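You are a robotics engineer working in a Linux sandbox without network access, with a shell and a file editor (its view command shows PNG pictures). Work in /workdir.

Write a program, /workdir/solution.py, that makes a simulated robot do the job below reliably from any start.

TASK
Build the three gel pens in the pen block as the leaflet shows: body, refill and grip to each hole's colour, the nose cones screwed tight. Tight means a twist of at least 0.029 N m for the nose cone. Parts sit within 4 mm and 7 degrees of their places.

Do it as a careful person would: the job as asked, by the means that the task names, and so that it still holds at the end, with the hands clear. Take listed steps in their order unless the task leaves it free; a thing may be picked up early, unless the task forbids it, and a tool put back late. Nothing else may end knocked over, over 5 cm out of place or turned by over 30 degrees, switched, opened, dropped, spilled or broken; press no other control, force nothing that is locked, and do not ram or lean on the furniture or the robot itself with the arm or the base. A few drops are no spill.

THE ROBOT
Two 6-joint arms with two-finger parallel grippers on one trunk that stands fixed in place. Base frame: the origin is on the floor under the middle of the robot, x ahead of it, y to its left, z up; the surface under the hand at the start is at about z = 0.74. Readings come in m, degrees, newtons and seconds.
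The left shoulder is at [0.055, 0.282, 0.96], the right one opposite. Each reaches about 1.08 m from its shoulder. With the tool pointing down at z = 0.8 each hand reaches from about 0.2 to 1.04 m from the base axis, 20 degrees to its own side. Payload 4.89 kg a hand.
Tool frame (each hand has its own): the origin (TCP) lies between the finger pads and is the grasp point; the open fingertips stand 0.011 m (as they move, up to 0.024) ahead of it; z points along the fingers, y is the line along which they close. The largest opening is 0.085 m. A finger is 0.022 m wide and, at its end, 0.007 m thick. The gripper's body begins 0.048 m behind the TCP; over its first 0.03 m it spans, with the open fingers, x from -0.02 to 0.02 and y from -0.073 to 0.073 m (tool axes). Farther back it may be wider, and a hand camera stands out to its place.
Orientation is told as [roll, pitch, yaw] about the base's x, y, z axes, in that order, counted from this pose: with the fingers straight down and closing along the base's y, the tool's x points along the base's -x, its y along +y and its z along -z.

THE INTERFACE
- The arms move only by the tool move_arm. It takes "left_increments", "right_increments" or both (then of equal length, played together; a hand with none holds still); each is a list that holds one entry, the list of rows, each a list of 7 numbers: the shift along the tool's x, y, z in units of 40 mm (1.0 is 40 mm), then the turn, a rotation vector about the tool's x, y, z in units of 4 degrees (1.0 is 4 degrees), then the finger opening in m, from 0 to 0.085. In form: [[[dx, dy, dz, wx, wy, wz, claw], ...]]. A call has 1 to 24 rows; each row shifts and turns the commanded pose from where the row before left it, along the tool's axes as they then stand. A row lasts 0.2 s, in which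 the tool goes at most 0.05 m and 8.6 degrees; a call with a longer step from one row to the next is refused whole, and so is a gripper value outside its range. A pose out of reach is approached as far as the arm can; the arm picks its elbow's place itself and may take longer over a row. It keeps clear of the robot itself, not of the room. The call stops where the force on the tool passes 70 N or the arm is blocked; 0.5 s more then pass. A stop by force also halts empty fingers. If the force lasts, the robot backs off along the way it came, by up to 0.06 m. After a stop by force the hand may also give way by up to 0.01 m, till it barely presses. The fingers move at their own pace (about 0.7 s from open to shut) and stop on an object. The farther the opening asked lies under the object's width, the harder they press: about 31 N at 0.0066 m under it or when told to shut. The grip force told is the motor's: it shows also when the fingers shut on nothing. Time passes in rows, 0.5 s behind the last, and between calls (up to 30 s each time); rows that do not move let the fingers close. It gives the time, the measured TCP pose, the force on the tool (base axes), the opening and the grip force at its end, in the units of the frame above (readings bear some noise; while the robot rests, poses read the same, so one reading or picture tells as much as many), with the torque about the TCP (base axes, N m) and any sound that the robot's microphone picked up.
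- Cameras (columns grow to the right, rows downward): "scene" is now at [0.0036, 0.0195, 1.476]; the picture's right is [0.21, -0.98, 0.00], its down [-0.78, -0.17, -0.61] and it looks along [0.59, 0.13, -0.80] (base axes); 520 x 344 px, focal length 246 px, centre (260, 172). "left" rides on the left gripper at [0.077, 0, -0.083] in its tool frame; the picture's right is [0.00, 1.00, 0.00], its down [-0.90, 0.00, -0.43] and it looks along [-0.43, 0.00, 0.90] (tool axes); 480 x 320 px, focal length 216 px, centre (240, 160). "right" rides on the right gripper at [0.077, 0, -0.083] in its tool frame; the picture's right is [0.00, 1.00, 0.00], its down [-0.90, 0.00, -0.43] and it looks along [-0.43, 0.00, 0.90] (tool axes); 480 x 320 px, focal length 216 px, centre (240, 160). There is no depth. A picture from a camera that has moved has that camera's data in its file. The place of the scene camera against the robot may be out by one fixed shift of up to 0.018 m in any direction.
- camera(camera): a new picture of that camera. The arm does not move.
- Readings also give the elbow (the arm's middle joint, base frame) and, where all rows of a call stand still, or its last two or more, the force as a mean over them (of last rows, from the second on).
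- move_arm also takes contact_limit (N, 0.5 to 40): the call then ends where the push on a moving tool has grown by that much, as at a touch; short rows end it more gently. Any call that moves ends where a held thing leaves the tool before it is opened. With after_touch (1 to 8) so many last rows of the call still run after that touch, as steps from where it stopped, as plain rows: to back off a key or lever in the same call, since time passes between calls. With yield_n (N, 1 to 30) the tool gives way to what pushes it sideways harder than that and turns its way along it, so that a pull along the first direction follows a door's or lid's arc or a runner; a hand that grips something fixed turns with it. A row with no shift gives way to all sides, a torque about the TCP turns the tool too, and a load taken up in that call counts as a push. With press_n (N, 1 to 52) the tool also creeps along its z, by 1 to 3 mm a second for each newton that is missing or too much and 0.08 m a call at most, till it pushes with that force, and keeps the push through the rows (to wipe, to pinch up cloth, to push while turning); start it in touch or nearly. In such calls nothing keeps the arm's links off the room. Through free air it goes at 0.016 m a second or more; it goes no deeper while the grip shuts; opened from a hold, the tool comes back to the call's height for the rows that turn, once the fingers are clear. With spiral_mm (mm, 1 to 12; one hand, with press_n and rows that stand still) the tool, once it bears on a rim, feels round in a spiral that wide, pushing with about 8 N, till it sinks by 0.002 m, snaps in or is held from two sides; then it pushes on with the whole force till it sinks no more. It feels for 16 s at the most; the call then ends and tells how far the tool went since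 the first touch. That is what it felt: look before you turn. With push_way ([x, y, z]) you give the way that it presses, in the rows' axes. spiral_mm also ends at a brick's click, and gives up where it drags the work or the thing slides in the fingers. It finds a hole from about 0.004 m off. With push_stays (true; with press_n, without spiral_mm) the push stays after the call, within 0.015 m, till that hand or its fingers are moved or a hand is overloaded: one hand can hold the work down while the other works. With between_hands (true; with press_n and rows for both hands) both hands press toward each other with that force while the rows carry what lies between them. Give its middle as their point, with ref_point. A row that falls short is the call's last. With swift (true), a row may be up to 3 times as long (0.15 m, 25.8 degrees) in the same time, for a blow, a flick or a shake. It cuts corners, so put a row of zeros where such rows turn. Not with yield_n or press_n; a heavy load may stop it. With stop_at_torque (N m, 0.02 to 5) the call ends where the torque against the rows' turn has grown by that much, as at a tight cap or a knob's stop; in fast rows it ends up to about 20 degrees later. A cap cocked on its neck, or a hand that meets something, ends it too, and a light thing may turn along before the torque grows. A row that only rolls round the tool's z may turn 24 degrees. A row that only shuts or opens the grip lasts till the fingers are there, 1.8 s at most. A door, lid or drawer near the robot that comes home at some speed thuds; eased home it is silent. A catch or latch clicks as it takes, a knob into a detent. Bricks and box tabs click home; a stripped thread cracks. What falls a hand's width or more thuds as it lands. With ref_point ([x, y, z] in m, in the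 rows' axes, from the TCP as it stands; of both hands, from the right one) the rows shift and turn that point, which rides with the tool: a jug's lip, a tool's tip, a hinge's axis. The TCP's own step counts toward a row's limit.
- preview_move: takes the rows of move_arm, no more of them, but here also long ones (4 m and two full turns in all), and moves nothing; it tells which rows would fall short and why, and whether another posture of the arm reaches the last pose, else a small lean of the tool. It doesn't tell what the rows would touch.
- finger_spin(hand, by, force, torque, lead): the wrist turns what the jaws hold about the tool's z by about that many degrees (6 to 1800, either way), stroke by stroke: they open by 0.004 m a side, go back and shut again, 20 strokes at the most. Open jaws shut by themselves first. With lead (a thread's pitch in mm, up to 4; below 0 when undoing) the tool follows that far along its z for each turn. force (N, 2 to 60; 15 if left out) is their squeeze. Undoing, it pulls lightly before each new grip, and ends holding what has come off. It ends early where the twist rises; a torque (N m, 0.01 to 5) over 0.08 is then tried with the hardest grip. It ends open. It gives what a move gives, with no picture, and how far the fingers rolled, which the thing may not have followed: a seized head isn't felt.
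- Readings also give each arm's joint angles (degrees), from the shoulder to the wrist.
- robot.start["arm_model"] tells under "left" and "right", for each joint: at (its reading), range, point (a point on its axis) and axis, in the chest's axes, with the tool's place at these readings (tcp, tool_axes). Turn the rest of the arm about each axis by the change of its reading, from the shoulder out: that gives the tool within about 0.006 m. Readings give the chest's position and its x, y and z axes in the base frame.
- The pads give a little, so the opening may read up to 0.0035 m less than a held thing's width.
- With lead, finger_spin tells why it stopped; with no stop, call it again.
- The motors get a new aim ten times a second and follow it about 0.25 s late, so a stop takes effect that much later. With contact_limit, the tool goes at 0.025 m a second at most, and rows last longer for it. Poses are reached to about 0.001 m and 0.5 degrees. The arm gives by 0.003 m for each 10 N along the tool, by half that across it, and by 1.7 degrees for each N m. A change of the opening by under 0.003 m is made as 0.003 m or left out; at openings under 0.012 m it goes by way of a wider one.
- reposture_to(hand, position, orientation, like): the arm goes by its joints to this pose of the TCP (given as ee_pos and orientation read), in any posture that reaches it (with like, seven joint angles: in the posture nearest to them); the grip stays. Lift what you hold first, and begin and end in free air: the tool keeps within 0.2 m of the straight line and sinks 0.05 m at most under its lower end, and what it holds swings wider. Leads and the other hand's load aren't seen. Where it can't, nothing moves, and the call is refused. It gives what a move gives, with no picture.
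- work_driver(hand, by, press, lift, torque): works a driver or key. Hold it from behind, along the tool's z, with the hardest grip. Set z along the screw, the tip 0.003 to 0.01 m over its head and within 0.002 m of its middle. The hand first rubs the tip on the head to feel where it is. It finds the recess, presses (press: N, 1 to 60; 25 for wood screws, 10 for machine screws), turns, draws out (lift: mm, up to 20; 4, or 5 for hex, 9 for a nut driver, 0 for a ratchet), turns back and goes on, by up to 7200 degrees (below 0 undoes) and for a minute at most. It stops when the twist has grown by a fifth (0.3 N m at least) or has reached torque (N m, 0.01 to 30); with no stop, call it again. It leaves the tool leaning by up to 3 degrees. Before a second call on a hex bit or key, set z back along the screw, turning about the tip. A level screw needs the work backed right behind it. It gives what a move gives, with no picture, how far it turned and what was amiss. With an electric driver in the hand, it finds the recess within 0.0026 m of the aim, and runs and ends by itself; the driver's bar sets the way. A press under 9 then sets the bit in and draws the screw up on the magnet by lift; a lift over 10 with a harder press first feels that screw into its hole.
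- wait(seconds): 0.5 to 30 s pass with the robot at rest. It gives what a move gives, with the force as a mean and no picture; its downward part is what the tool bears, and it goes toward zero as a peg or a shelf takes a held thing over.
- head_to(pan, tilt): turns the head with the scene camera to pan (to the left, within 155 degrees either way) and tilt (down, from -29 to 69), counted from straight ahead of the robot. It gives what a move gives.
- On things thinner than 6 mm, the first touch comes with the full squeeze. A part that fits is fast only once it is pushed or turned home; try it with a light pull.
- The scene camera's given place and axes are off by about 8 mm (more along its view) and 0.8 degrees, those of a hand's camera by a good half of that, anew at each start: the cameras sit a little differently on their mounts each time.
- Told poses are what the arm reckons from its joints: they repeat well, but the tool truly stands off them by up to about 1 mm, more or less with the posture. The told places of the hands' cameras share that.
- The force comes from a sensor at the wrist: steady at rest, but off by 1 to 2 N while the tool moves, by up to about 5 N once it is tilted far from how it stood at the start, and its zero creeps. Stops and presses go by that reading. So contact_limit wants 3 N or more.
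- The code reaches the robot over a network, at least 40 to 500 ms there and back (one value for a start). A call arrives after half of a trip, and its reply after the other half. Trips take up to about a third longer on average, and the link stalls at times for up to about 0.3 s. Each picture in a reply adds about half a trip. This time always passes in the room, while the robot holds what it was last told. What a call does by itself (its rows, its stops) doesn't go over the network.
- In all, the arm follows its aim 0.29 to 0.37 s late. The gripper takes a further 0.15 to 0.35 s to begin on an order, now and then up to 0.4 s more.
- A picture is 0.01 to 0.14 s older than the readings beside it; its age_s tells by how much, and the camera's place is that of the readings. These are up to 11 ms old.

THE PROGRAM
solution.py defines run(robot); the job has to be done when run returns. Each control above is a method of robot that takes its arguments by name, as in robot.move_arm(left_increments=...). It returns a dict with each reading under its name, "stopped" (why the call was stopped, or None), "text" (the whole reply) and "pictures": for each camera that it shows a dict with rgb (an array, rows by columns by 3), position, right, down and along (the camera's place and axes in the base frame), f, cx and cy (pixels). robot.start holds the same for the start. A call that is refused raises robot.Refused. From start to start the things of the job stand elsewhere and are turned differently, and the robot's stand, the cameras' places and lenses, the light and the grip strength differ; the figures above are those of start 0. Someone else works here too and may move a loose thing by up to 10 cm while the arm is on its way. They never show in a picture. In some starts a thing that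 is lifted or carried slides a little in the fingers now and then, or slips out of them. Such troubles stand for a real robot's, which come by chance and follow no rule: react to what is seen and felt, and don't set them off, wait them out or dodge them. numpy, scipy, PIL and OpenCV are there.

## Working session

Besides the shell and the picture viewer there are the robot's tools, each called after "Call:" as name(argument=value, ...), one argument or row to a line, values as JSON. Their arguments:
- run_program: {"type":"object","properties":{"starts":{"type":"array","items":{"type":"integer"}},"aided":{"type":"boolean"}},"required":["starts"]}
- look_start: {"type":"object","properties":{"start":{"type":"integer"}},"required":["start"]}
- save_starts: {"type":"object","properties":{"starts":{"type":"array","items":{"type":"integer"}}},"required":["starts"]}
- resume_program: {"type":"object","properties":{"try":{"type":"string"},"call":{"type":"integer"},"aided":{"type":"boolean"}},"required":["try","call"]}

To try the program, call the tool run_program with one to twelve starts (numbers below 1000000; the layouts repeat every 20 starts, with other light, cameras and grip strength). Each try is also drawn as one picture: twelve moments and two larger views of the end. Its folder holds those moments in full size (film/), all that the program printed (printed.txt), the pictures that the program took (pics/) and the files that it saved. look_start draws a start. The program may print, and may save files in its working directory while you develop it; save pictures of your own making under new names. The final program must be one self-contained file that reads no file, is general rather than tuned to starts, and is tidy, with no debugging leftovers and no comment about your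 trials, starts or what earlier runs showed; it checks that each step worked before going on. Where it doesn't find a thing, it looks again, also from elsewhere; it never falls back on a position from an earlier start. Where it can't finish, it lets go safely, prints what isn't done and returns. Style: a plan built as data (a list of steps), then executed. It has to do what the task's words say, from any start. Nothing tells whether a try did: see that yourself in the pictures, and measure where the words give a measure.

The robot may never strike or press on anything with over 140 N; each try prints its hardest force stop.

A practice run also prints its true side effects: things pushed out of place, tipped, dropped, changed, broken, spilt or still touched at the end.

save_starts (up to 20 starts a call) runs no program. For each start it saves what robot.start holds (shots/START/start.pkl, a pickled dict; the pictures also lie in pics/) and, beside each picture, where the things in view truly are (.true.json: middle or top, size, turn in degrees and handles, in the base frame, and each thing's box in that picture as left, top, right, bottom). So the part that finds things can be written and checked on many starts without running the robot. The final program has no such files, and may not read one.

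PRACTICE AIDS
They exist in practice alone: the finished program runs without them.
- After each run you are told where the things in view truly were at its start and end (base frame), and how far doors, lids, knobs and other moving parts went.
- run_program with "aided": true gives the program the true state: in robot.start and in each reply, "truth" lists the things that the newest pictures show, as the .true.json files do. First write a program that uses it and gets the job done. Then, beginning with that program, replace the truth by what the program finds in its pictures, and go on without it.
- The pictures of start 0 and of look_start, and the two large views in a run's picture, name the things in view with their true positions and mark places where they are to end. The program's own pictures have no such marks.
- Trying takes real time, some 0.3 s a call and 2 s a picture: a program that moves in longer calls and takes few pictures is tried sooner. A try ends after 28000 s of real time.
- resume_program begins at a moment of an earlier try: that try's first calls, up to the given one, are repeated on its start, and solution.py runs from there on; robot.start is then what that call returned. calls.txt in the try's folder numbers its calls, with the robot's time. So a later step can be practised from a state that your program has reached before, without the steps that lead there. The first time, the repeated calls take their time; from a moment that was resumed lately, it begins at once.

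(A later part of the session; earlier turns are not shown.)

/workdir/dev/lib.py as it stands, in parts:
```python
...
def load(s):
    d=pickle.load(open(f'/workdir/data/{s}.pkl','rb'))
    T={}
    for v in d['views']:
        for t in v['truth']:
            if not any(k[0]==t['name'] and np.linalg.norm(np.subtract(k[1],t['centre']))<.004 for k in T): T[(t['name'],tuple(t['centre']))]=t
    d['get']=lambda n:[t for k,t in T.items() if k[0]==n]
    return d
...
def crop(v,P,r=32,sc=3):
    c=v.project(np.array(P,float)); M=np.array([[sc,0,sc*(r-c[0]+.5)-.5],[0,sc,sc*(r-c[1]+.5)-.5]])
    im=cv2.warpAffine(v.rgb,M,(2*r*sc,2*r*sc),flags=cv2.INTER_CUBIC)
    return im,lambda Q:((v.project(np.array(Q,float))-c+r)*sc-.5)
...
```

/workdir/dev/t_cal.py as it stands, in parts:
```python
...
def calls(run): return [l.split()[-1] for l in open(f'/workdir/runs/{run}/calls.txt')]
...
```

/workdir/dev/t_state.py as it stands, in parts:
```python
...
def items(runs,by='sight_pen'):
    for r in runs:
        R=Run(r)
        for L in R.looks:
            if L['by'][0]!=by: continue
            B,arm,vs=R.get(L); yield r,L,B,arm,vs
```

Call:
run_program(
  starts=[131,132,133,134,135,136,137,138,139,140],
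)

```text
start 131: the program ran to its end; ended at 2473 s after 846 calls; force stops 0; side effects: none; picture: runs/035_start131/film.png
truly, at the start (base frame, m): pen block middle [0.589, 0.068, 0.761], turned -170.0 degrees; gel pen body middle [0.567, 0.295, 0.766], turned 141.0 degrees; gel refill middle [0.64, -0.26, 0.808], turned 82.0 degrees; pen grip middle [0.613, -0.305, 0.746], turned 173.0 degrees; gel pen body middle [0.602, 0.267, 0.766], turned 141.0 degrees; gel refill middle [0.653, -0.171, 0.808], turned 82.0 degrees; pen grip middle [0.572, -0.275, 0.764], turned 178.0 degrees; gel pen body middle [0.532, 0.323, 0.766], turned 141.0 degrees; gel refill middle [0.647, -0.216, 0.808], turned 82.0 degrees; pen grip middle [0.576, -0.188, 0.756], turned 117.0 degrees; nose cone middle [0.58, -0.232, 0.755], turned 148.0 degrees; nose cone middle [0.537, -0.113, 0.745], turned -54.0 degrees; nose cone middle [0.613, -0.157, 0.755], turned -146.0 degrees; pen rest middle [0.567, 0.296, 0.752], turned -129.0 degrees; folded purple t-shirt middle [0.78, -0.429, 0.771], turned -89.0 degrees; pen parts board middle [0.597, -0.208, 0.76], turned -98.0 degrees
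truly, at the end (base frame, m): pen block middle [0.589, 0.068, 0.761], turned -170.0 degrees; gel pen body middle [0.644, 0.077, 0.818], turned -32.0 degrees; pen grip middle [0.644, 0.077, 0.864], turned 6.0 degrees; gel pen body middle [0.59, 0.068, 0.818], turned -5.0 degrees; pen grip middle [0.59, 0.068, 0.864], turned 170.0 degrees; gel pen body middle [0.535, 0.058, 0.818], turned -30.0 degrees; pen grip middle [0.535, 0.058, 0.864], turned 1.0 degrees; nose cone middle [0.59, 0.068, 0.889], turned 177.0 degrees; nose cone middle [0.644, 0.077, 0.889], turned 163.0 degrees; nose cone middle [0.535, 0.058, 0.889], turned 93.0 degrees; pen rest middle [0.568, 0.295, 0.752], turned -129.0 degrees; pen parts board middle [0.597, -0.208, 0.76], turned -98.0 degrees
All three pens are built.

start 132: the program ran to its end; ended at 2375 s after 808 calls; force stops 0; side effects: none; picture: runs/035_start132/film.png
truly, at the start (base frame, m): pen block middle [0.535, 0.13, 0.761], turned -178.0 degrees; gel pen body middle [0.543, 0.353, 0.766], turned -153.0 degrees; gel refill middle [0.608, -0.163, 0.808], turned 90.0 degrees; pen grip middle [0.525, -0.089, 0.764], turned -138.0 degrees; gel pen body middle [0.583, 0.374, 0.766], turned -153.0 degrees; gel refill middle [0.608, -0.073, 0.808], turned 90.0 degrees; pen grip middle [0.518, -0.142, 0.764], turned -65.0 degrees; gel pen body middle [0.503, 0.333, 0.766], turned -153.0 degrees; gel refill middle [0.608, -0.118, 0.808], turned 90.0 degrees; pen grip middle [0.643, -0.042, 0.746], turned -86.0 degrees; nose cone middle [0.516, -0.036, 0.751], turned -7.0 degrees; nose cone middle [0.589, 0.0, 0.745], turned 66.0 degrees; nose cone middle [0.476, -0.122, 0.745], turned -47.0 degrees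; pen parts board middle [0.558, -0.118, 0.76], turned -90.0 degrees; gel pen leaflet middle [0.785, 0.169, 0.873], turned -82.0 degrees; pen rest middle [0.543, 0.353, 0.752], turned -63.0 degrees
truly, at the end (base frame, m): pen block middle [0.536, 0.13, 0.761], turned -178.0 degrees; gel pen body middle [0.591, 0.131, 0.818], turned -31.0 degrees; pen grip middle [0.591, 0.131, 0.864], turned 115.0 degrees; gel pen body middle [0.536, 0.13, 0.818], turned -17.0 degrees; pen grip middle [0.536, 0.13, 0.864], turned -115.0 degrees; gel pen body middle [0.481, 0.128, 0.818], turned 108.0 degrees; pen grip middle [0.481, 0.128, 0.864], turned -40.0 degrees; nose cone middle [0.481, 0.128, 0.889], turned 139.0 degrees; nose cone middle [0.591, 0.131, 0.889], turned -164.0 degrees; nose cone middle [0.536, 0.13, 0.889], turned -148.0 degrees; pen rest middle [0.543, 0.353, 0.752], turned -63.0 degrees; folded purple t-shirt middle [0.73, -0.33, 0.771], turned -89.0 degrees
Putting on the grip: the grip does not go in
All three pens are built.

start 133: the program ran to its end; ended at 2480 s after 792 calls; force stops 0; side effects: none; picture: runs/035_start133/film.png
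truly, at the start (base frame, m): pen block middle [0.616, 0.128, 0.761], turned 4.0 degrees; gel pen body middle [0.573, 0.3, 0.766], turned 150.0 degrees; gel refill middle [0.65, -0.14, 0.808], turned 96.0 degrees; pen grip middle [0.563, -0.037, 0.756], turned -40.0 degrees; gel pen body middle [0.612, 0.277, 0.766], turned 150.0 degrees; gel refill middle [0.641, -0.05, 0.808], turned 96.0 degrees; pen grip middle [0.611, -0.055, 0.764], turned 20.0 degrees; gel pen body middle [0.534, 0.323, 0.766], turned 150.0 degrees; gel refill middle [0.645, -0.095, 0.808], turned 96.0 degrees; pen grip middle [0.567, -0.106, 0.764], turned -132.0 degrees; nose cone middle [0.506, -0.076, 0.745], turned -12.0 degrees; nose cone middle [0.507, -0.101, 0.745], turned -169.0 degrees; nose cone middle [0.551, -0.176, 0.755], turned -82.0 degrees; pen rest middle [0.573, 0.3, 0.752], turned -120.0 degrees; gel pen leaflet middle [0.866, 0.111, 0.873], turned -78.0 degrees; folded purple t-shirt middle [0.78, -0.38, 0.771], turned -89.0 degrees
truly, at the end (base frame, m): pen block middle [0.616, 0.128, 0.761], turned 4.0 degrees; gel pen body middle [0.56, 0.124, 0.818], turned 16.0 degrees; pen grip middle [0.56, 0.124, 0.864], turned -166.0 degrees; gel pen body middle [0.616, 0.127, 0.818], turned -91.0 degrees; pen grip middle [0.615, 0.127, 0.864], turned 47.0 degrees; gel pen body middle [0.671, 0.131, 0.818], turned -104.0 degrees; pen grip middle [0.671, 0.131, 0.864], turned -146.0 degrees; nose cone middle [0.671, 0.131, 0.889], turned -3.0 degrees; nose cone middle [0.615, 0.127, 0.889], turned -91.0 degrees; nose cone middle [0.56, 0.124, 0.889], turned 95.0 degrees; pen rest middle [0.575, 0.3, 0.752], turned -120.0 degrees
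All three pens are built.

start 134: the program ran to its end; ended at 2612 s after 800 calls; force stops 0; side effects: none; picture: runs/035_start134/film.png
truly, at the start (base frame, m): pen block middle [0.622, 0.259, 0.761], turned -42.0 degrees; gel pen body middle [0.586, 0.446, 0.766], turned 179.0 degrees; gel refill middle [0.65, -0.025, 0.808], turned 90.0 degrees; pen grip middle [0.679, 0.053, 0.754], turned -83.0 degrees; gel pen body middle [0.631, 0.445, 0.766], turned 179.0 degrees; gel refill middle [0.65, 0.065, 0.808], turned 90.0 degrees; pen grip middle [0.673, 0.111, 0.746], turned 163.0 degrees; gel pen body middle [0.541, 0.447, 0.766], turned 179.0 degrees; gel refill middle [0.65, 0.02, 0.808], turned 90.0 degrees; pen grip middle [0.538, 0.104, 0.754], turned 23.0 degrees; nose cone middle [0.588, -0.054, 0.755], turned -72.0 degrees; nose cone middle [0.569, 0.086, 0.755], turned 124.0 degrees; nose cone middle [0.698, -0.004, 0.745], turned 0.0 degrees; pen rest middle [0.586, 0.446, 0.752], turned -91.0 degrees; pen parts board middle [0.6, 0.02, 0.76], turned -90.0 degrees; gel pen leaflet middle [0.861, 0.332, 0.873], turned -93.0 degrees
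truly, at the end (base frame, m): pen block middle [0.623, 0.257, 0.761], turned -41.0 degrees; gel pen body middle [0.582, 0.293, 0.818], turned 20.0 degrees; pen grip middle [0.582, 0.293, 0.864], turned -168.0 degrees; gel pen body middle [0.623, 0.257, 0.818], turned -127.0 degrees; pen grip middle [0.623, 0.257, 0.864], turned 139.0 degrees; gel pen body middle [0.665, 0.221, 0.818], turned -127.0 degrees; pen grip middle [0.665, 0.221, 0.864], turned -148.0 degrees; nose cone middle [0.665, 0.221, 0.889], turned 96.0 degrees; nose cone middle [0.623, 0.257, 0.889], turned 87.0 degrees; nose cone middle [0.582, 0.293, 0.889], turned -1.0 degrees; pen rest middle [0.587, 0.446, 0.752], turned -92.0 degrees
put on the teal grip: there is no clear way for the right arm
All three pens are built.

start 135: the program ran to its end; ended at 2540 s after 817 calls; force stops 0; side effects: none; picture: runs/035_start135/film.png
truly, at the start (base frame, m): pen block middle [0.515, 0.142, 0.761], turned -84.0 degrees; gel pen body middle [0.539, 0.363, 0.766], turned -172.0 degrees; gel refill middle [0.616, -0.126, 0.808], turned 91.0 degrees; pen grip middle [0.658, -0.146, 0.746], turned -92.0 degrees; gel pen body middle [0.584, 0.369, 0.766], turned -172.0 degrees; gel refill middle [0.615, -0.036, 0.808], turned 91.0 degrees; pen grip middle [0.587, -0.043, 0.761], turned 91.0 degrees; gel pen body middle [0.495, 0.357, 0.766], turned -172.0 degrees; gel refill middle [0.615, -0.081, 0.808], turned 91.0 degrees; pen grip middle [0.59, -0.076, 0.764], turned 172.0 degrees; nose cone middle [0.553, 0.015, 0.745], turned 8.0 degrees; nose cone middle [0.504, -0.097, 0.755], turned -10.0 degrees; nose cone middle [0.523, -0.156, 0.755], turned -43.0 degrees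; pen parts board middle [0.565, -0.081, 0.76], turned -89.0 degrees; gel pen leaflet middle [0.792, 0.174, 0.873], turned -95.0 degrees; folded purple t-shirt middle [0.73, -0.33, 0.771], turned -89.0 degrees
truly, at the end (base frame, m): pen block middle [0.515, 0.142, 0.761], turned -84.0 degrees; gel pen body middle [0.509, 0.196, 0.818], turned -135.0 degrees; pen grip middle [0.509, 0.196, 0.864], turned 130.0 degrees; gel pen body middle [0.515, 0.141, 0.818], turned 112.0 degrees; pen grip middle [0.515, 0.141, 0.864], turned -67.0 degrees; gel pen body middle [0.521, 0.087, 0.818], turned 85.0 degrees; pen grip middle [0.521, 0.087, 0.864], turned 72.0 degrees; nose cone middle [0.509, 0.196, 0.889], turned -114.0 degrees; nose cone middle [0.521, 0.087, 0.889], turned 55.0 degrees; nose cone middle [0.515, 0.141, 0.889], turned -149.0 degrees; pen rest middle [0.539, 0.363, 0.752], turned -82.0 degrees
All three pens are built.

start 136: the program ran to its end; ended at 2342 s after 774 calls; force stops 0; side effects: none; picture: runs/035_start136/film.png
truly, at the start (base frame, m): pen block middle [0.516, 0.165, 0.761], turned -2.0 degrees; gel pen body middle [0.543, 0.364, 0.766], turned -169.0 degrees; gel refill middle [0.617, -0.143, 0.808], turned 99.0 degrees; pen grip middle [0.585, -0.195, 0.746], turned 10.0 degrees; gel pen body middle [0.587, 0.373, 0.766], turned -169.0 degrees; gel refill middle [0.602, -0.054, 0.808], turned 99.0 degrees; pen grip middle [0.57, -0.021, 0.754], turned 82.0 degrees; gel pen body middle [0.499, 0.356, 0.766], turned -169.0 degrees; gel refill middle [0.609, -0.099, 0.808], turned 99.0 degrees; pen grip middle [0.528, -0.039, 0.764], turned 174.0 degrees; nose cone middle [0.522, -0.177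, 0.755], turned 174.0 degrees; nose cone middle [0.526, -0.097, 0.755], turned -98.0 degrees; nose cone middle [0.639, -0.195, 0.745], turned -56.0 degrees; folded purple t-shirt middle [0.73, -0.33, 0.771], turned -89.0 degrees; folded purple t-shirt middle [0.74, -0.326, 0.75], turned -91.0 degrees; pen rest middle [0.543, 0.365, 0.752], turned -79.0 degrees
truly, at the end (base frame, m): pen block middle [0.517, 0.165, 0.761], turned -1.0 degrees; gel pen body middle [0.463, 0.167, 0.818], turned 108.0 degrees; pen grip middle [0.463, 0.167, 0.864], turned -157.0 degrees; gel pen body middle [0.517, 0.165, 0.818], turned -123.0 degrees; pen grip middle [0.516, 0.165, 0.864], turned -47.0 degrees; gel pen body middle [0.572, 0.164, 0.818], turned -109.0 degrees; pen grip middle [0.572, 0.164, 0.864], turned 172.0 degrees; nose cone middle [0.572, 0.164, 0.889], turned 118.0 degrees; nose cone middle [0.517, 0.165, 0.889], turned 141.0 degrees; nose cone middle [0.463, 0.167, 0.889], turned -18.0 degrees; pen rest middle [0.543, 0.365, 0.752], turned -79.0 degrees
put on the pink grip: the fingers closed beside the grip
All three pens are built.

start 137: the program ran to its end; ended at 2520 s after 877 calls; force stops 0; side effects: none; picture: runs/035_start137/film.png
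truly, at the start (base frame, m): pen block middle [0.515, 0.295, 0.761], turned 11.0 degrees; gel pen body middle [0.536, 0.475, 0.766], turned 177.0 degrees; gel refill middle [0.599, -0.045, 0.808], turned 90.0 degrees; pen grip middle [0.507, 0.063, 0.764], turned 115.0 degrees; gel pen body middle [0.581, 0.473, 0.766], turned 177.0 degrees; gel refill middle [0.598, 0.045, 0.808], turned 90.0 degrees; pen grip middle [0.629, 0.035, 0.754], turned -100.0 degrees; gel pen body middle [0.491, 0.477, 0.766], turned 177.0 degrees; gel refill middle [0.599, 0.0, 0.808], turned 90.0 degrees; pen grip middle [0.537, -0.093, 0.746], turned 0.0 degrees; nose cone middle [0.467, 0.008, 0.745], turned 171.0 degrees; nose cone middle [0.559, 0.097, 0.745], turned -158.0 degrees; nose cone middle [0.61, 0.085, 0.745], turned -81.0 degrees; pen parts board middle [0.549, 0.0, 0.76], turned -90.0 degrees; folded purple t-shirt middle [0.73, -0.23, 0.771], turned -89.0 degrees; folded purple t-shirt middle [0.74, -0.226, 0.75], turned -91.0 degrees
truly, at the end (base frame, m): pen block middle [0.516, 0.294, 0.761], turned 11.0 degrees; gel pen body middle [0.462, 0.283, 0.818], turned 135.0 degrees; pen grip middle [0.462, 0.283, 0.864], turned -27.0 degrees; gel pen body middle [0.516, 0.294, 0.818], turned 134.0 degrees; pen grip middle [0.516, 0.294, 0.864], turned -95.0 degrees; gel pen body middle [0.569, 0.305, 0.818], turned 144.0 degrees; pen grip middle [0.569, 0.305, 0.864], turned 179.0 degrees; nose cone middle [0.516, 0.294, 0.889], turned 134.0 degrees; nose cone middle [0.462, 0.283, 0.889], turned 5.0 degrees; nose cone middle [0.569, 0.305, 0.889], turned 175.0 degrees; pen rest middle [0.537, 0.475, 0.752], turned -93.0 degrees
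Putting on the grip: the grip does not go in
Putting on the grip: the grip does not go in
Putting on the grip: the grip does not go in
put on the purple grip: the grip does not go in
All three pens are built.

start 138: the program ran to its end; ended at 2692 s after 866 calls; force stops 0; side effects: none; picture: runs/035_start138/film.png
truly, at the start (base frame, m): pen block middle [0.561, 0.223, 0.761], turned 140.0 degrees; gel pen body middle [0.529, 0.458, 0.766], turned 147.0 degrees; gel refill middle [0.65, -0.025, 0.808], turned 90.0 degrees; pen grip middle [0.587, -0.01, 0.764], turned 156.0 degrees; gel pen body middle [0.566, 0.434, 0.766], turned 147.0 degrees; gel refill middle [0.65, 0.065, 0.808], turned 90.0 degrees; pen grip middle [0.613, 0.055, 0.764], turned 171.0 degrees; gel pen body middle [0.491, 0.483, 0.766], turned 147.0 degrees; gel refill middle [0.65, 0.02, 0.808], turned 90.0 degrees; pen grip middle [0.588, -0.064, 0.754], turned -13.0 degrees; nose cone middle [0.521, 0.042, 0.745], turned 175.0 degrees; nose cone middle [0.678, 0.008, 0.745], turned -177.0 degrees; nose cone middle [0.624, 0.108, 0.745], turned 167.0 degrees; pen rest middle [0.529, 0.459, 0.752], turned -123.0 degrees; folded purple t-shirt middle [0.78, -0.23, 0.771], turned -89.0 degrees; folded purple t-shirt middle [0.79, -0.226, 0.75], turned -91.0 degrees
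truly, at the end (base frame, m): pen block middle [0.563, 0.223, 0.761], turned 140.0 degrees; gel pen body middle [0.605, 0.188, 0.818], turned -112.0 degrees; pen grip middle [0.604, 0.188, 0.864], turned 149.0 degrees; gel pen body middle [0.562, 0.223, 0.818], turned 17.0 degrees; pen grip middle [0.562, 0.223, 0.864], turned -34.0 degrees; gel pen body middle [0.52, 0.259, 0.818], turned -106.0 degrees; pen grip middle [0.52, 0.258, 0.864], turned 75.0 degrees; nose cone middle [0.562, 0.223, 0.889], turned 95.0 degrees; nose cone middle [0.605, 0.188, 0.889], turned 104.0 degrees; nose cone middle [0.52, 0.259, 0.889], turned 61.0 degrees; pen rest middle [0.529, 0.458, 0.752], turned -123.0 degrees
put a nose cone on the purple pen: the fingers met something on the way to the nose cone
put a nose cone on the purple pen: the nose cone slipped out of the right hand
All three pens are built.

start 139: the program ran to its end; ended at 2395 s after 811 calls; force stops 0; side effects: none; picture: runs/035_start139/film.png
truly, at the start (base frame, m): pen block middle [0.529, 0.139, 0.761], turned -83.0 degrees; gel pen body middle [0.507, 0.347, 0.766], turned -170.0 degrees; gel refill middle [0.593, -0.108, 0.808], turned 91.0 degrees; pen grip middle [0.465, 0.016, 0.754], turned 111.0 degrees; gel pen body middle [0.552, 0.354, 0.766], turned -170.0 degrees; gel refill middle [0.592, -0.018, 0.808], turned 91.0 degrees; pen grip middle [0.531, -0.16, 0.746], turned 0.0 degrees; gel pen body middle [0.463, 0.339, 0.766], turned -170.0 degrees; gel refill middle [0.592, -0.063, 0.808], turned 91.0 degrees; pen grip middle [0.565, 0.02, 0.754], turned 104.0 degrees; nose cone middle [0.58, 0.038, 0.745], turned 61.0 degrees; nose cone middle [0.509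, -0.077, 0.755], turned 46.0 degrees; nose cone middle [0.575, -0.146, 0.751], turned -168.0 degrees; pen rest middle [0.507, 0.347, 0.752], turned -80.0 degrees; pen parts board middle [0.542, -0.064, 0.76], turned -89.0 degrees; gel pen leaflet middle [0.817, 0.132, 0.873], turned -85.0 degrees
truly, at the end (base frame, m): pen block middle [0.528, 0.139, 0.761], turned -84.0 degrees; gel pen body middle [0.522, 0.194, 0.818], turned -146.0 degrees; pen grip middle [0.522, 0.193, 0.864], turned 108.0 degrees; gel pen body middle [0.528, 0.139, 0.818], turned -24.0 degrees; pen grip middle [0.528, 0.139, 0.864], turned 0.0 degrees; gel pen body middle [0.534, 0.084, 0.818], turned 0.0 degrees; pen grip middle [0.534, 0.084, 0.864], turned 101.0 degrees; nose cone middle [0.522, 0.194, 0.889], turned 160.0 degrees; nose cone middle [0.534, 0.084, 0.889], turned 94.0 degrees; nose cone middle [0.528, 0.139, 0.889], turned 54.0 degrees; pen rest middle [0.507, 0.347, 0.752], turned -80.0 degrees
put on the teal grip: the fingers closed beside the grip
All three pens are built.

start 140: the program ran to its end; ended at 2795 s after 820 calls; force stops 0; side effects: none; picture: runs/035_start140/film.png
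truly, at the start (base frame, m): pen block middle [0.489, 0.162, 0.761], turned -112.0 degrees; gel pen body middle [0.537, 0.38, 0.766], turned -162.0 degrees; gel refill middle [0.608, -0.149, 0.808], turned 94.0 degrees; pen grip middle [0.603, -0.022, 0.754], turned 124.0 degrees; gel pen body middle [0.58, 0.393, 0.766], turned -162.0 degrees; gel refill middle [0.601, -0.059, 0.808], turned 94.0 degrees; pen grip middle [0.574, -0.059, 0.764], turned 90.0 degrees; gel pen body middle [0.494, 0.366, 0.766], turned -162.0 degrees; gel refill middle [0.605, -0.104, 0.808], turned 94.0 degrees; pen grip middle [0.559, -0.199, 0.746], turned -11.0 degrees; nose cone middle [0.526, -0.037, 0.755], turned 128.0 degrees; nose cone middle [0.53, -0.111, 0.755], turned -178.0 degrees; nose cone middle [0.573, -0.124, 0.755], turned -53.0 degrees; gel pen leaflet middle [0.78, 0.237, 0.873], turned -101.0 degrees; pen parts board middle [0.555, -0.108, 0.76], turned -86.0 degrees; pen rest middle [0.536, 0.38, 0.752], turned -72.0 degrees
truly, at the end (base frame, m): pen block middle [0.485, 0.164, 0.761], turned -112.0 degrees; gel pen body middle [0.506, 0.214, 0.818], turned 108.0 degrees; pen grip middle [0.506, 0.214, 0.864], turned 38.0 degrees; gel pen body middle [0.485, 0.163, 0.818], turned 101.0 degrees; pen grip middle [0.484, 0.163, 0.864], turned -110.0 degrees; gel pen body middle [0.463, 0.113, 0.818], turned 94.0 degrees; pen grip middle [0.463, 0.113, 0.864], turned 169.0 degrees; nose cone middle [0.485, 0.163, 0.889], turned -161.0 degrees; nose cone middle [0.506, 0.214, 0.889], turned -7.0 degrees; nose cone middle [0.463, 0.113, 0.889], turned 90.0 degrees; pen rest middle [0.537, 0.38, 0.752], turned -72.0 degrees
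Putting on the body: the body does not go in
put a nose cone on the teal pen: the fingers met something on the way to the nose cone
All three pens are built.
```

```bash
cd /workdir && ls runs/035_start131 runs/035_start131/film && python3 -c "
from PIL import Image
im=Image.open('runs/035_start131/film.png'); print(im.size)" && cat runs/035_start131/printed.txt | head; tail -5 runs/035_start131/calls.txt
```

```text
runs/035_start131:
calls.txt
film
film.png
pics
printed.txt
solution.py

runs/035_start131/film:
00_0s.png
01_48s.png
02_95s.png
03_229s.png
04_359s.png
05_552s.png
06_761s.png
07_956s.png
08_1183s.png
09_1632s.png
10_2036s.png
11_2473s.png
(1280, 1000)
All three pens are built.
842 2457.8 s move_arm
843 2458.8 s move_arm
844 2463.1 s move_arm
845 2467.7 s move_arm
846 2472.8 s move_arm
```

View /workdir/runs/035_start131/film.png

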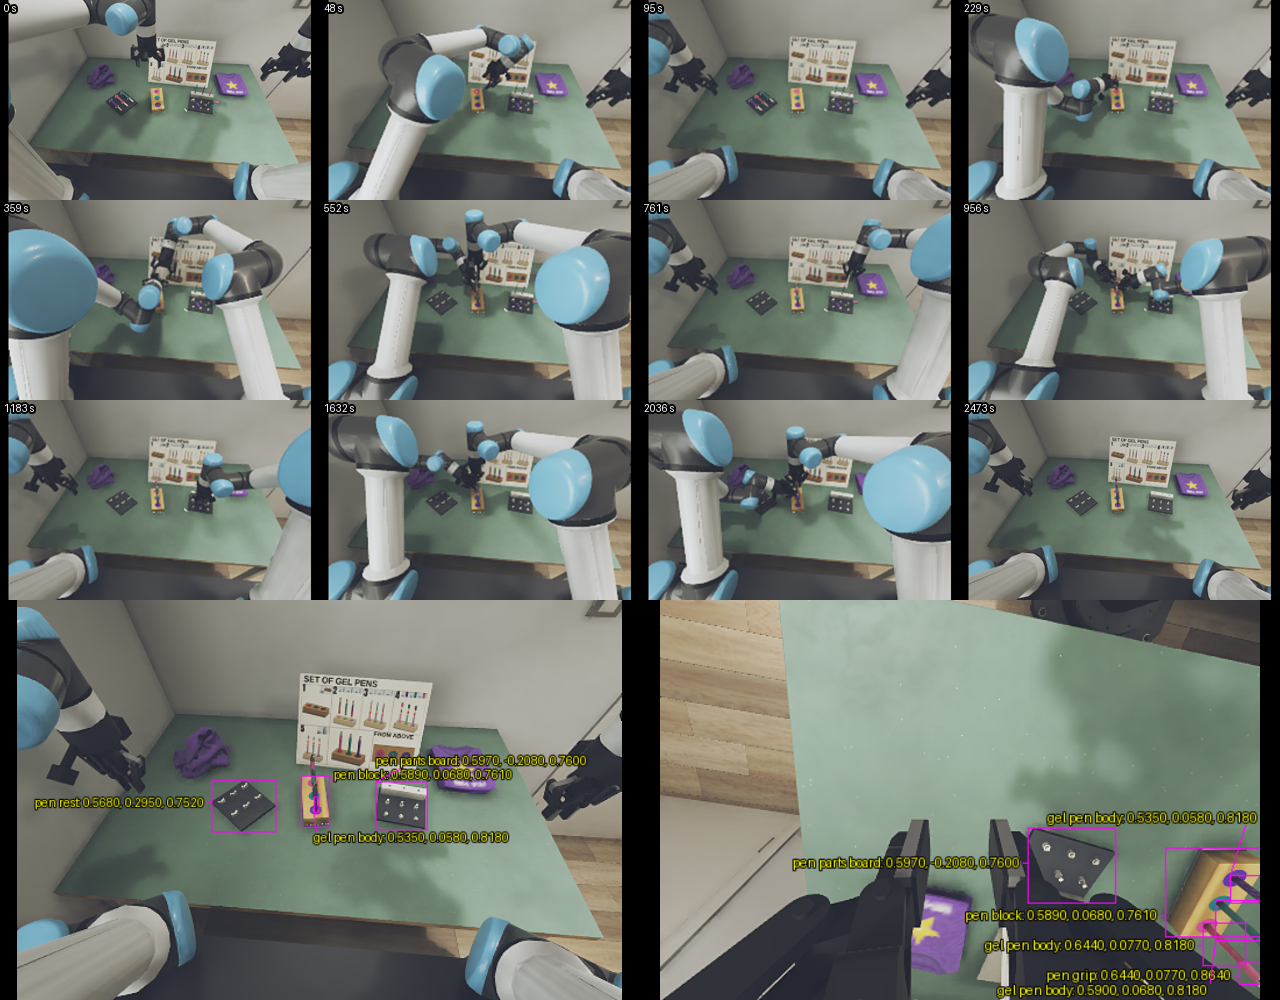

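```bash
cd /workdir && ls runs/035_start131/pics | tail -30; ls runs/035_start131/pics | wc -l; cat dev/mont.py; cat dev/cmap.py; cat runs/035_start131/pics/$(ls runs/035_start131/pics | grep json | tail -1)
```

```text
808_right.json
808_right.png
811_right.json
811_right.png
829_right.json
829_right.png
832_right.json
832_right.png
834_right.json
834_right.png
837_right.json
837_right.png
840_right.json
840_right.png
842_right.json
842_right.png
853_left.json
853_left.png
856_left.json
856_left.png
858_left.json
858_left.png
876_left.json
876_left.png
878_left.json
878_left.png
885_right.json
885_right.png
887_right.json
887_right.png
362
import sys
from PIL import Image, ImageDraw
# mont.py out cols scale [rot] files...
out,cols,sc=sys.argv[1],int(sys.argv[2]),float(sys.argv[3]); fs=sys.argv[4:]
rot=False
if fs[0]=='rot': rot=True; fs=fs[1:]
ims=[Image.open(f).convert('RGB') for f in fs]
if rot: ims=[i.rotate(180) for i in ims]
ims=[i.resize((int(i.width*sc),int(i.height*sc)),Image.LANCZOS) for i in ims]
w=max(i.width for i in ims);h=max(i.height for i in ims)
W=Image.new('RGB',(w*cols,h*((len(ims)+cols-1)//cols)))
for k,(i,f) in enumerate(zip(ims,fs)):
    ImageDraw.Draw(i).text((4,4),f.split('/')[-1],fill=(255,255,0)); W.paste(i,(w*(k%cols),h*(k//cols)))
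W.save(out)
import sys,glob,os
run,a,b=sys.argv[1],int(sys.argv[2]),int(sys.argv[3])
pics=sorted((os.path.basename(f)[:-4] for f in glob.glob(f'/workdir/runs/{run}/pics/*.png') if not os.path.basename(f).startswith('000')),key=lambda s:int(s.split('_')[0]))
it=iter(pics); o=[]; t0=0
for l in open(f'/workdir/runs/{run}/calls.txt'):
    n,t,_,c=l.split(); p=next(it) if c=='camera' else None
    if a<=int(n)<=b: o.append(f'[{n}={p}]' if p else f'{float(t)-t0:.0f}')
    t0=float(t)
print(' '.join(o))
{"position": [0.6385, -0.1241, 0.9741], "right": [-0.8668, -0.4986, -0.0011], "down": [-0.2057, 0.3557, 0.9117], "along": [-0.4543, 0.7905, -0.4109], "f": 215.7, "cx": 240.0, "cy": 160.0, "age_s": 0.038}
```

```bash
cd /workdir && grep -c finger_spin runs/035_start1*/calls.txt; grep -n finger_spin runs/035_start131/calls.txt | head -30; sed -n 1925,2040p solution.py
```

```text
runs/035_start131/calls.txt:12
runs/035_start132/calls.txt:12
runs/035_start133/calls.txt:12
runs/035_start134/calls.txt:12
runs/035_start135/calls.txt:12
runs/035_start136/calls.txt:12
runs/035_start137/calls.txt:12
runs/035_start138/calls.txt:12
runs/035_start139/calls.txt:12
runs/035_start140/calls.txt:12
602:602 1598.8 s finger_spin
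604:604 1631.8 s finger_spin
606:606 1670.3 s finger_spin
611:611 1689.5 s finger_spin
712:712 1965.2 s finger_spin
714:714 1998.2 s finger_spin
716:716 2036.2 s finger_spin
721:721 2055.3 s finger_spin
827:827 2358.4 s finger_spin
829:829 2391.2 s finger_spin
831:831 2429.7 s finger_spin
836:836 2448.6 s finger_spin
            reply = worker.play([[0.0] * 6 + [worker.claw]] * 2, press_n=kind.push, spiral_mm=4,
                                push_way=list(map(float, worker.axes.T @ -UP)))
            worker.rest_here(reply)
            if kind is CONE and "sank" in (reply["stopped"] or ""):
                enough = rim + 0.002
        if floor + 0.003 < bottom() < rim - 0.004:
            worker.line(worker.aim + (floor + 0.001 - bottom()) * UP, speed=0.02, contact_limit=kind.push + 2)
        if bottom() > enough:
            raise Trouble(f"the {kind.name} does not go in")
        worker.line(worker.aim + 0.0008 * UP)

    def put_on(self, worker, colour):
        """Puts the held part on its pen and lets go of it. One that slips out over the pen may have got there too."""
        kind = worker.load.kind
        for tries_left in (2, 1, 0):
            try:
                holds = self.line_up(worker, colour)
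                if holds:
                    self.hold(self.other(worker), holds)
                self.insert(worker, colour)
                break
            except Trouble as trouble:
                print(f"Putting on the {kind.name}: {trouble}")
                if worker.load is None and flat_dist(worker.position, self.bench.seat(kind, colour).centre) < 0.05:
                    break
                if worker.load is None or not tries_left:
                    raise
                self.back_off()
        worker.load = None
        self.bench.built[colour].append(kind)
        self.last_seen[kind] = self.bench.seat(kind, colour).centre
        worker.set_claw(2 * max(kind.radii) + 0.01)
        worker.line(at_height(worker.aim, max(worker.aim[2] + 0.04, NECK_TOP + 0.06)), speed=0.04)
        self.let_go()

    def mount(self, kind, colour):
        """Puts one part on the pen of this colour and checks in pictures that it sits."""
        bench = self.bench
        arm = self.nearer(bench.block.pose)
        if kind not in bench.built[colour]:
            worker = self.fetch(kind, colour)
            self.put_on(worker, colour)
            arm = self.other(worker)
        for count in (2, 5):
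            views = self.sight_pen(arm, colour, count)
            inverted = kind is REFILL and bench.refill_inverted(colour, views, self.blockers(arm))
            if bench.shows(kind, colour, views, self.blockers(arm)) and not inverted:
                break
        else:
            if inverted:
                self.draw_refill(colour)
                raise Trouble("the refill was the wrong way round and has been drawn out")
            bench.built[colour].remove(kind)
            if kind is not REFILL or self.search(kind, colour):
                raise Trouble(f"the {kind.name} is not seen on its pen")
            print(f"The {colour} refill's tip is too faint to see; as it lies nowhere else, it must be in its body.")
            bench.built[colour].append(kind)
        rise = bench.grip_rise(colour, views, self.blockers(arm)) if kind is GRIP else 0
        if rise > 0.003:
            self.push_grip_home(colour, rise)
            raise Trouble("the grip sat too high and has been pushed down")

    def draw_refill(self, colour):
        """Draws a refill that stands on its tip out of its body, and lays it on the table."""
        refill = replace(self.bench.seat(REFILL, colour), axis=-UP)
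        self.bench.built[colour].remove(REFILL)
        try:
            self.move_aside(refill, drawing_grasps(refill), self.bench.boxes(but_pen=colour))
        except Trouble:
            if self.left.load is None and self.right.load is None:
                self.bench.built[colour].append(REFILL)     # the next look at the pen tells whether it is still there
            raise

    def close_from_above(self, colour, rise=0.0):
        """One hand holds the pen's body, and the other closes round its top. Gives that hand and its position."""
        teams = {arm: self.screwing(arm, colour) for arm in (self.right, self.left)}
        worker = max(teams, key=lambda arm: teams[arm].merit if teams[arm] else -9)
        helper, team = self.other(worker), teams[worker]
        for looks in range(4):
            if team is None:
                raise Trouble("the pen cannot be reached from above")
            position = screwing_position(self.bench.seat(BODY, colour)) + rise * UP
            if looks and dist(position + 0.03 * UP, worker.position) < 0.01:
                break
            worker.set_claw(SCREW_OPENING)
            self.go(worker, position + 0.03 * UP, team.axes)
            self.sight_pen(helper, colour, count=2)
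            team = self.screwing(worker, colour)
        self.hold(helper, team.holds)
        worker.line(position + 0.03 * UP, team.axes)
        if worker.line(position, speed=0.015, contact_limit=4):
            raise Trouble("the fingers met the top of the pen")
        worker.set_claw(0.0)
        return worker, position

    def screwing(self, worker, colour):
        """The teamwork for turning a nose cone from above, with the wrist in the middle of its range, or None."""
        axes = np.array([attitude(yaw) for yaw in range(-180, 180, 30)])
        positions = np.tile(screwing_position(self.bench.seat(BODY, colour)), (len(axes), 1))
        rolls = np.abs(worker.chain.inverse(positions, axes)[0][:, 5])
        swing = rolls < np.radians(105)
        boxes = self.bench.boxes(but_pen=colour)
        merit = min(ease(*worker.room(positions[swing] + lift * UP, axes[swing], SCREW_OPENING, boxes)).min()
                    for lift in (0, 0.03))
        sweep = [box for turned in axes[swing] for box in worker.shape(positions[0], turned, SCREW_OPENING)]
        holds = clear_holds(self.other(worker), self.holds_for(self.other(worker), colour), sweep)
        return Teamwork(axes[np.argmin(rolls)], holds, min(merit, holds[0][2])) if holds and merit > 0 else None

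    def push_grip_home(self, colour, rise):
        """Takes hold of a grip that sits too high and slides it down onto the body's shoulder."""
        worker, _ = self.close_from_above(colour, rise - 0.012)
        worker.line(worker.aim - rise * UP, speed=0.01, contact_limit=20)
        self.back_off()

    def screw(self, colour):
        """Screws the nose cone down until it twice withstands well over the twist that counts as tight."""
```

```bash
cd /workdir && python3 - <<'E'
import glob, os, json, re
import numpy as np
from PIL import Image, ImageDraw
blocks={131:(0.589,0.068),132:(0.536,0.13),133:(0.616,0.128),134:(0.623,0.257),135:(0.515,0.142),136:(0.517,0.165),137:(0.516,0.294),138:(0.563,0.223),139:(0.528,0.139),140:(0.485,0.164)}
ang={131:-170,132:-178,133:4,134:-41,135:-84,136:-1,137:11,138:140,139:-84,140:-112}
tiles=[]
for s,b in blocks.items():
    fs=sorted(glob.glob(f'runs/035_start{s}/pics/*.png'),key=lambda f:int(os.path.basename(f).split('_')[0]))
    d=np.array([np.cos(np.radians(ang[s])),np.sin(np.radians(ang[s])),0])
    best=None
    for f in fs[-22:]:
        j=json.load(open(f[:-4]+'.json'))
        if 'scene' in f: continue
        P=np.array([[b[0],b[1],z]+k*0.055*d for k in(-1,0,1) for z in (0.775,0.895)])-j['position']
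        z=P@j['along']; u=P@j['right']/z*j['f']+j['cx']; v=P@j['down']/z*j['f']+j['cy']
        if (z>0).all() and u.min()>5 and u.max()<475 and v.min()>5 and v.max()<315:
            sc=abs(u[0]-u[4])*abs(v[0]-v[1])
            if best is None or sc>best[0]: best=(sc,f,u,v,j)
    _,f,u,v,j=best
    im=Image.open(f).convert('RGB')
    cx,cy=(u.min()+u.max())/2,(v.min()+v.max())/2; r=max(np.ptp(u),np.ptp(v))/2+22
    t=im.crop((int(cx-r),int(cy-r),int(cx+r),int(cy+r))).resize((380,380),Image.LANCZOS)
    if j['down'][2]>0: t=t.rotate(180)
    ImageDraw.Draw(t).text((4,4),f'{s} {os.path.basename(f)}',fill=(255,255,0)); tiles.append(t)
W=Image.new('RGB',(380*4,380*3))
for k,t in enumerate(tiles): W.paste(t,(380*(k%4),380*(k//4)))
W.save('/tmp/end035.png')
E
```

```text
(no output)
```

View /tmp/end035.png

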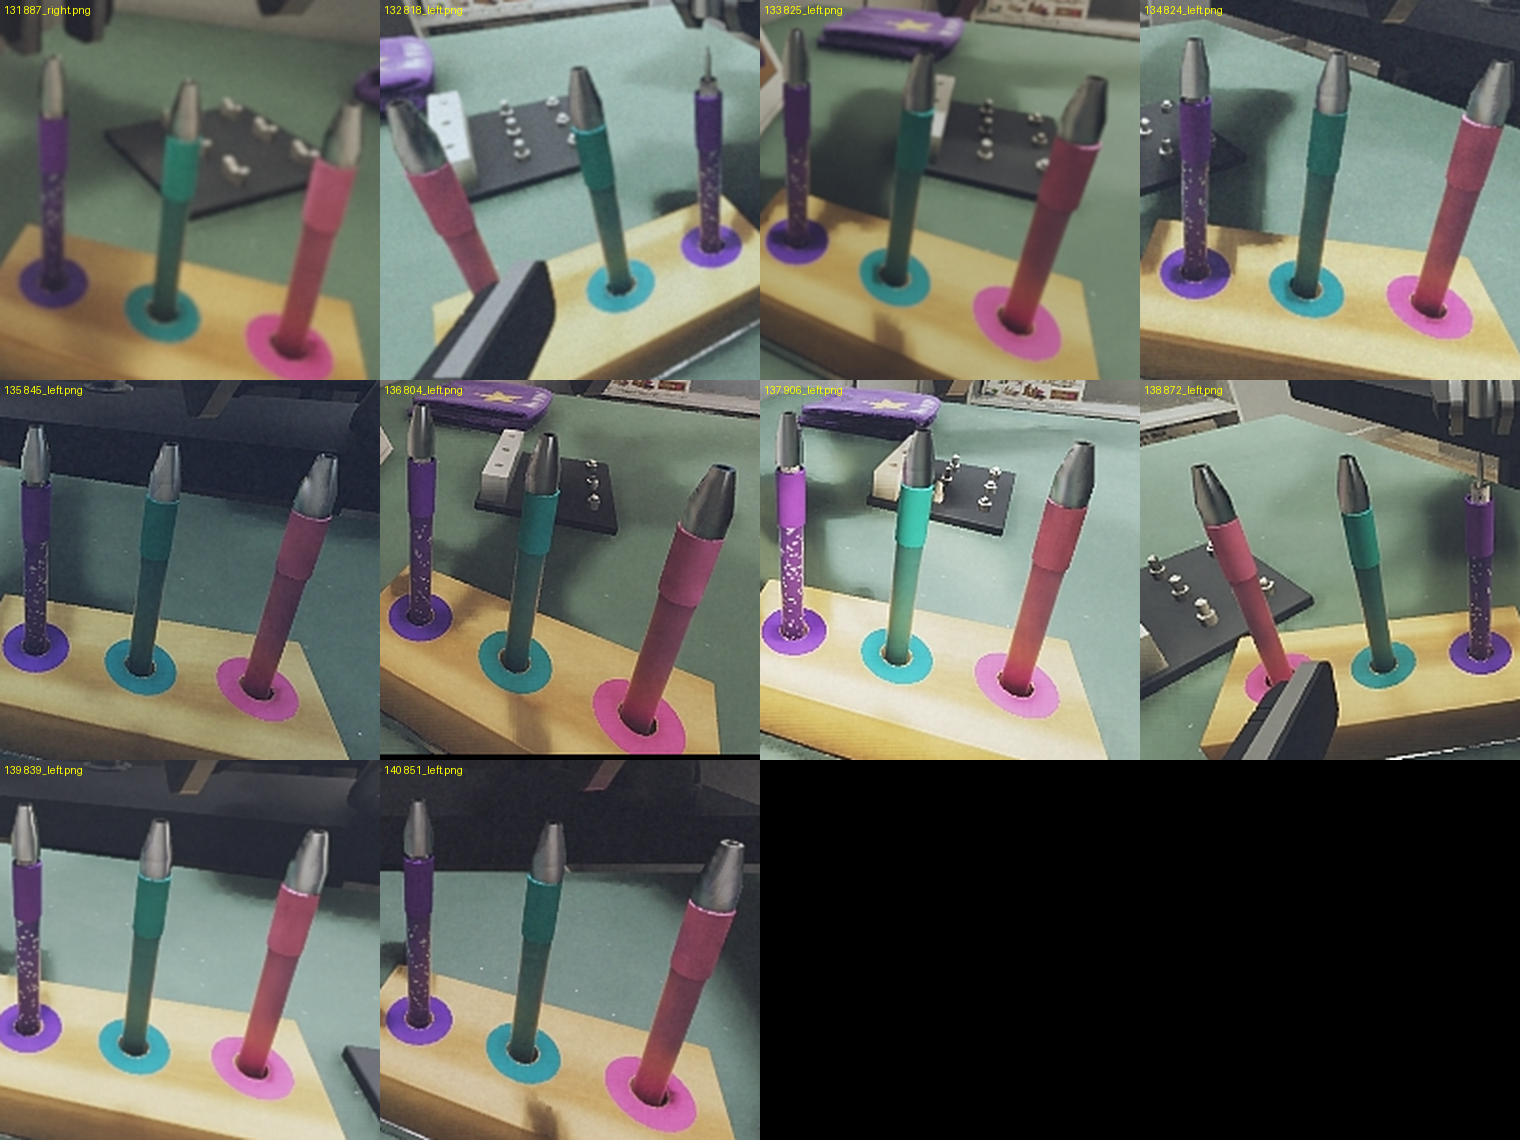

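```bash
cd /workdir && python3 dev/cmap.py 035_start131 150 380; python3 dev/cmap.py 035_start136 150 380
```

```text
6 1 2 2 2 2 6 5 [158=194_right] 4 [160=197_right] 5 6 3 [164=201_right] 2 3 2 2 1 1 4 2 [173=211_right] 3 [175=213_right] 5 4 [178=216_right] 4 2 [181=220_right] 5 [183=222_right] 4 3 3 2 2 3 2 4 2 5 [194=234_left] 4 [196=236_left] 6 2 4 [200=241_left] 2 2 2 2 3 2 3 3 4 1 1 2 1 2 2 2 [217=259_left] 4 [219=261_left] 4 2 3 [223=265_right] 4 [225=267_right] 2 4 [228=271_right] 3 [230=273_right] 6 2 4 [234=277_right] 2 3 [237=280_right] 6 4 [240=284_right] 2 6 1 [244=288_right] 2 4 [247=291_right] 5 [249=293_right] 11 [251=295_right] 2 5 [254=299_right] 6 [256=301_right] 4 2 3 3 2 1 3 4 5 [266=312_left] 6 3 [269=315_left] 3 [271=317_left] 2 2 3 3 2 3 2 4 1 1 2 2 2 2 2 [287=334_left] 4 2 [290=337_left] 5 2 3 [294=341_right] 5 [296=343_right] 3 [298=345_right] 4 6 4 4 2 2 3 4 4 [308=356_left] 4 [310=358_left] 4 4 [313=361_left] 2 2 6 1 3 1 3 2 3 1 1 2 1 2 2 2 [330=379_left] 4 [332=381_left] 5 2 5 [336=385_right] 6 3 [339=389_right] 2 5 [342=392_right] 10 2 6 4 2 2 1 2 6 3 6 [354=405_right] 3 [356=407_right] 6 2 [359=410_right] 2 2 2 3 1 2 2 22 1 2 3 2 2 2 2 [375=427_right] 6 2 [378=430_right] 2 5
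2 5 [152=186_left] 6 [154=189_left] 4 [156=191_left] 4 6 3 2 2 2 2 5 6 1 [167=203_right] 4 [169=205_right] 5 2 [172=209_right] 2 3 2 23 1 2 4 2 [181=219_right] 4 [183=221_right] 5 4 [186=224_right] 6 [188=227_right] 2 5 [191=230_right] 5 3 4 2 2 3 3 4 2 5 [202=242_left] 7 3 [205=245_left] 3 [207=247_left] 3 2 3 4 2 3 3 3 1 1 2 2 2 2 2 [223=264_left] 5 2 [226=268_left] 2 3 2 3 [231=273_right] 5 [233=275_right] 6 [235=277_right] 4 4 5 4 2 1 3 4 5 [245=288_left] 6 3 [248=291_left] 3 [250=293_left] 2 2 3 3 2 3 3 3 1 2 2 2 2 2 2 [266=310_left] 4 2 [269=313_left] 4 2 4 [273=318_right] 6 [275=320_right] 6 [277=322_right] 4 3 2 4 2 2 3 4 4 [287=333_left] 4 [289=335_left] 5 4 [292=338_left] 2 2 4 4 3 2 3 3 3 1 1 2 2 2 2 3 [309=356_left] 3 [311=358_left] 4 2 4 [315=362_right] 2 5 [318=365_right] 6 5 [321=369_right] 5 3 2 2 2 1 2 2 4 2 5 [333=381_right] 4 [335=383_right] 6 6 1 [339=388_right] 2 [341=390_right] 6 5 [344=393_right] 5 [346=395_right] 6 6 2 2 2 1 2 6 2 5 [357=407_left] 6 1 [360=410_left] 6 [362=412_left] 2 2 4 2 3 2 3 3 2 1 1 3 2 2 2 2 [379=430_left] 4
```

```bash
cd /workdir && cat > /tmp/refcheck.py <<'E'
import glob, os, json, sys
import numpy as np
from PIL import Image, ImageDraw
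blocks={131:(0.589,0.068),132:(0.536,0.13),133:(0.616,0.128),134:(0.623,0.257),135:(0.515,0.142),136:(0.517,0.165),137:(0.516,0.294),138:(0.563,0.223),139:(0.528,0.139),140:(0.485,0.164)}
ang={131:-170,132:-178,133:4,134:-41,135:-84,136:-1,137:11,138:140,139:-84,140:-112}
def tiles_of(s):
    run=f'runs/035_start{s}'; b=blocks[s]
    pics=sorted((f for f in glob.glob(run+'/pics/*.png') if not os.path.basename(f).startswith('000')),key=lambda f:int(os.path.basename(f).split('_')[0]))
    it=iter(pics); seq=[]
    for l in open(run+'/calls.txt'):
        n,t,_,c=l.split()
        if c=='camera': seq.append((int(n),next(it)))
    out=[]
    for (n,f),(m,g) in zip(seq,seq[1:]):
        if m-n>=14 and n>120 and f.split('_')[-1]==g.split('_')[-1]: out.append((f,g))
    d=np.array([np.cos(np.radians(ang[s])),np.sin(np.radians(ang[s])),0]); T=[]
    for f in [p[0] for p in out[:3]]+[out[2][1]]:
        j=json.load(open(f[:-4]+'.json'))
        P=np.array([[b[0],b[1],z]+k*0.055*d for k in(-1,0,1) for z in (0.80,0.97)])-j['position']
        z=np.maximum(P@j['along'],0.03); u=np.clip(P@j['right']/z*j['f']+j['cx'],0,480); v=np.clip(P@j['down']/z*j['f']+j['cy'],0,320)
        cx,cy=(u.min()+u.max())/2,(v.min()+v.max())/2; r=max(np.ptp(u),np.ptp(v))/2+5
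        t=Image.open(f).convert('RGB').crop((int(cx-r),int(cy-r),int(cx+r),int(cy+r))).resize((330,330),Image.LANCZOS)
        if j['down'][2]>0: t=t.rotate(180)
        ImageDraw.Draw(t).text((4,4),f'{s} {os.path.basename(f)}',fill=(255,255,0)); T.append(t)
    return T
for name,ss in (('a',range(131,136)),('b',range(136,141))):
    W=Image.new('RGB',(330*5,330*4))
    for c,s in enumerate(ss):
        for r,t in enumerate(tiles_of(s)): W.paste(t,(330*c,330*r))
    W.save(f'/tmp/ref035{name}.png')
E
python3 /tmp/refcheck.py
```

```text
(no output)
```

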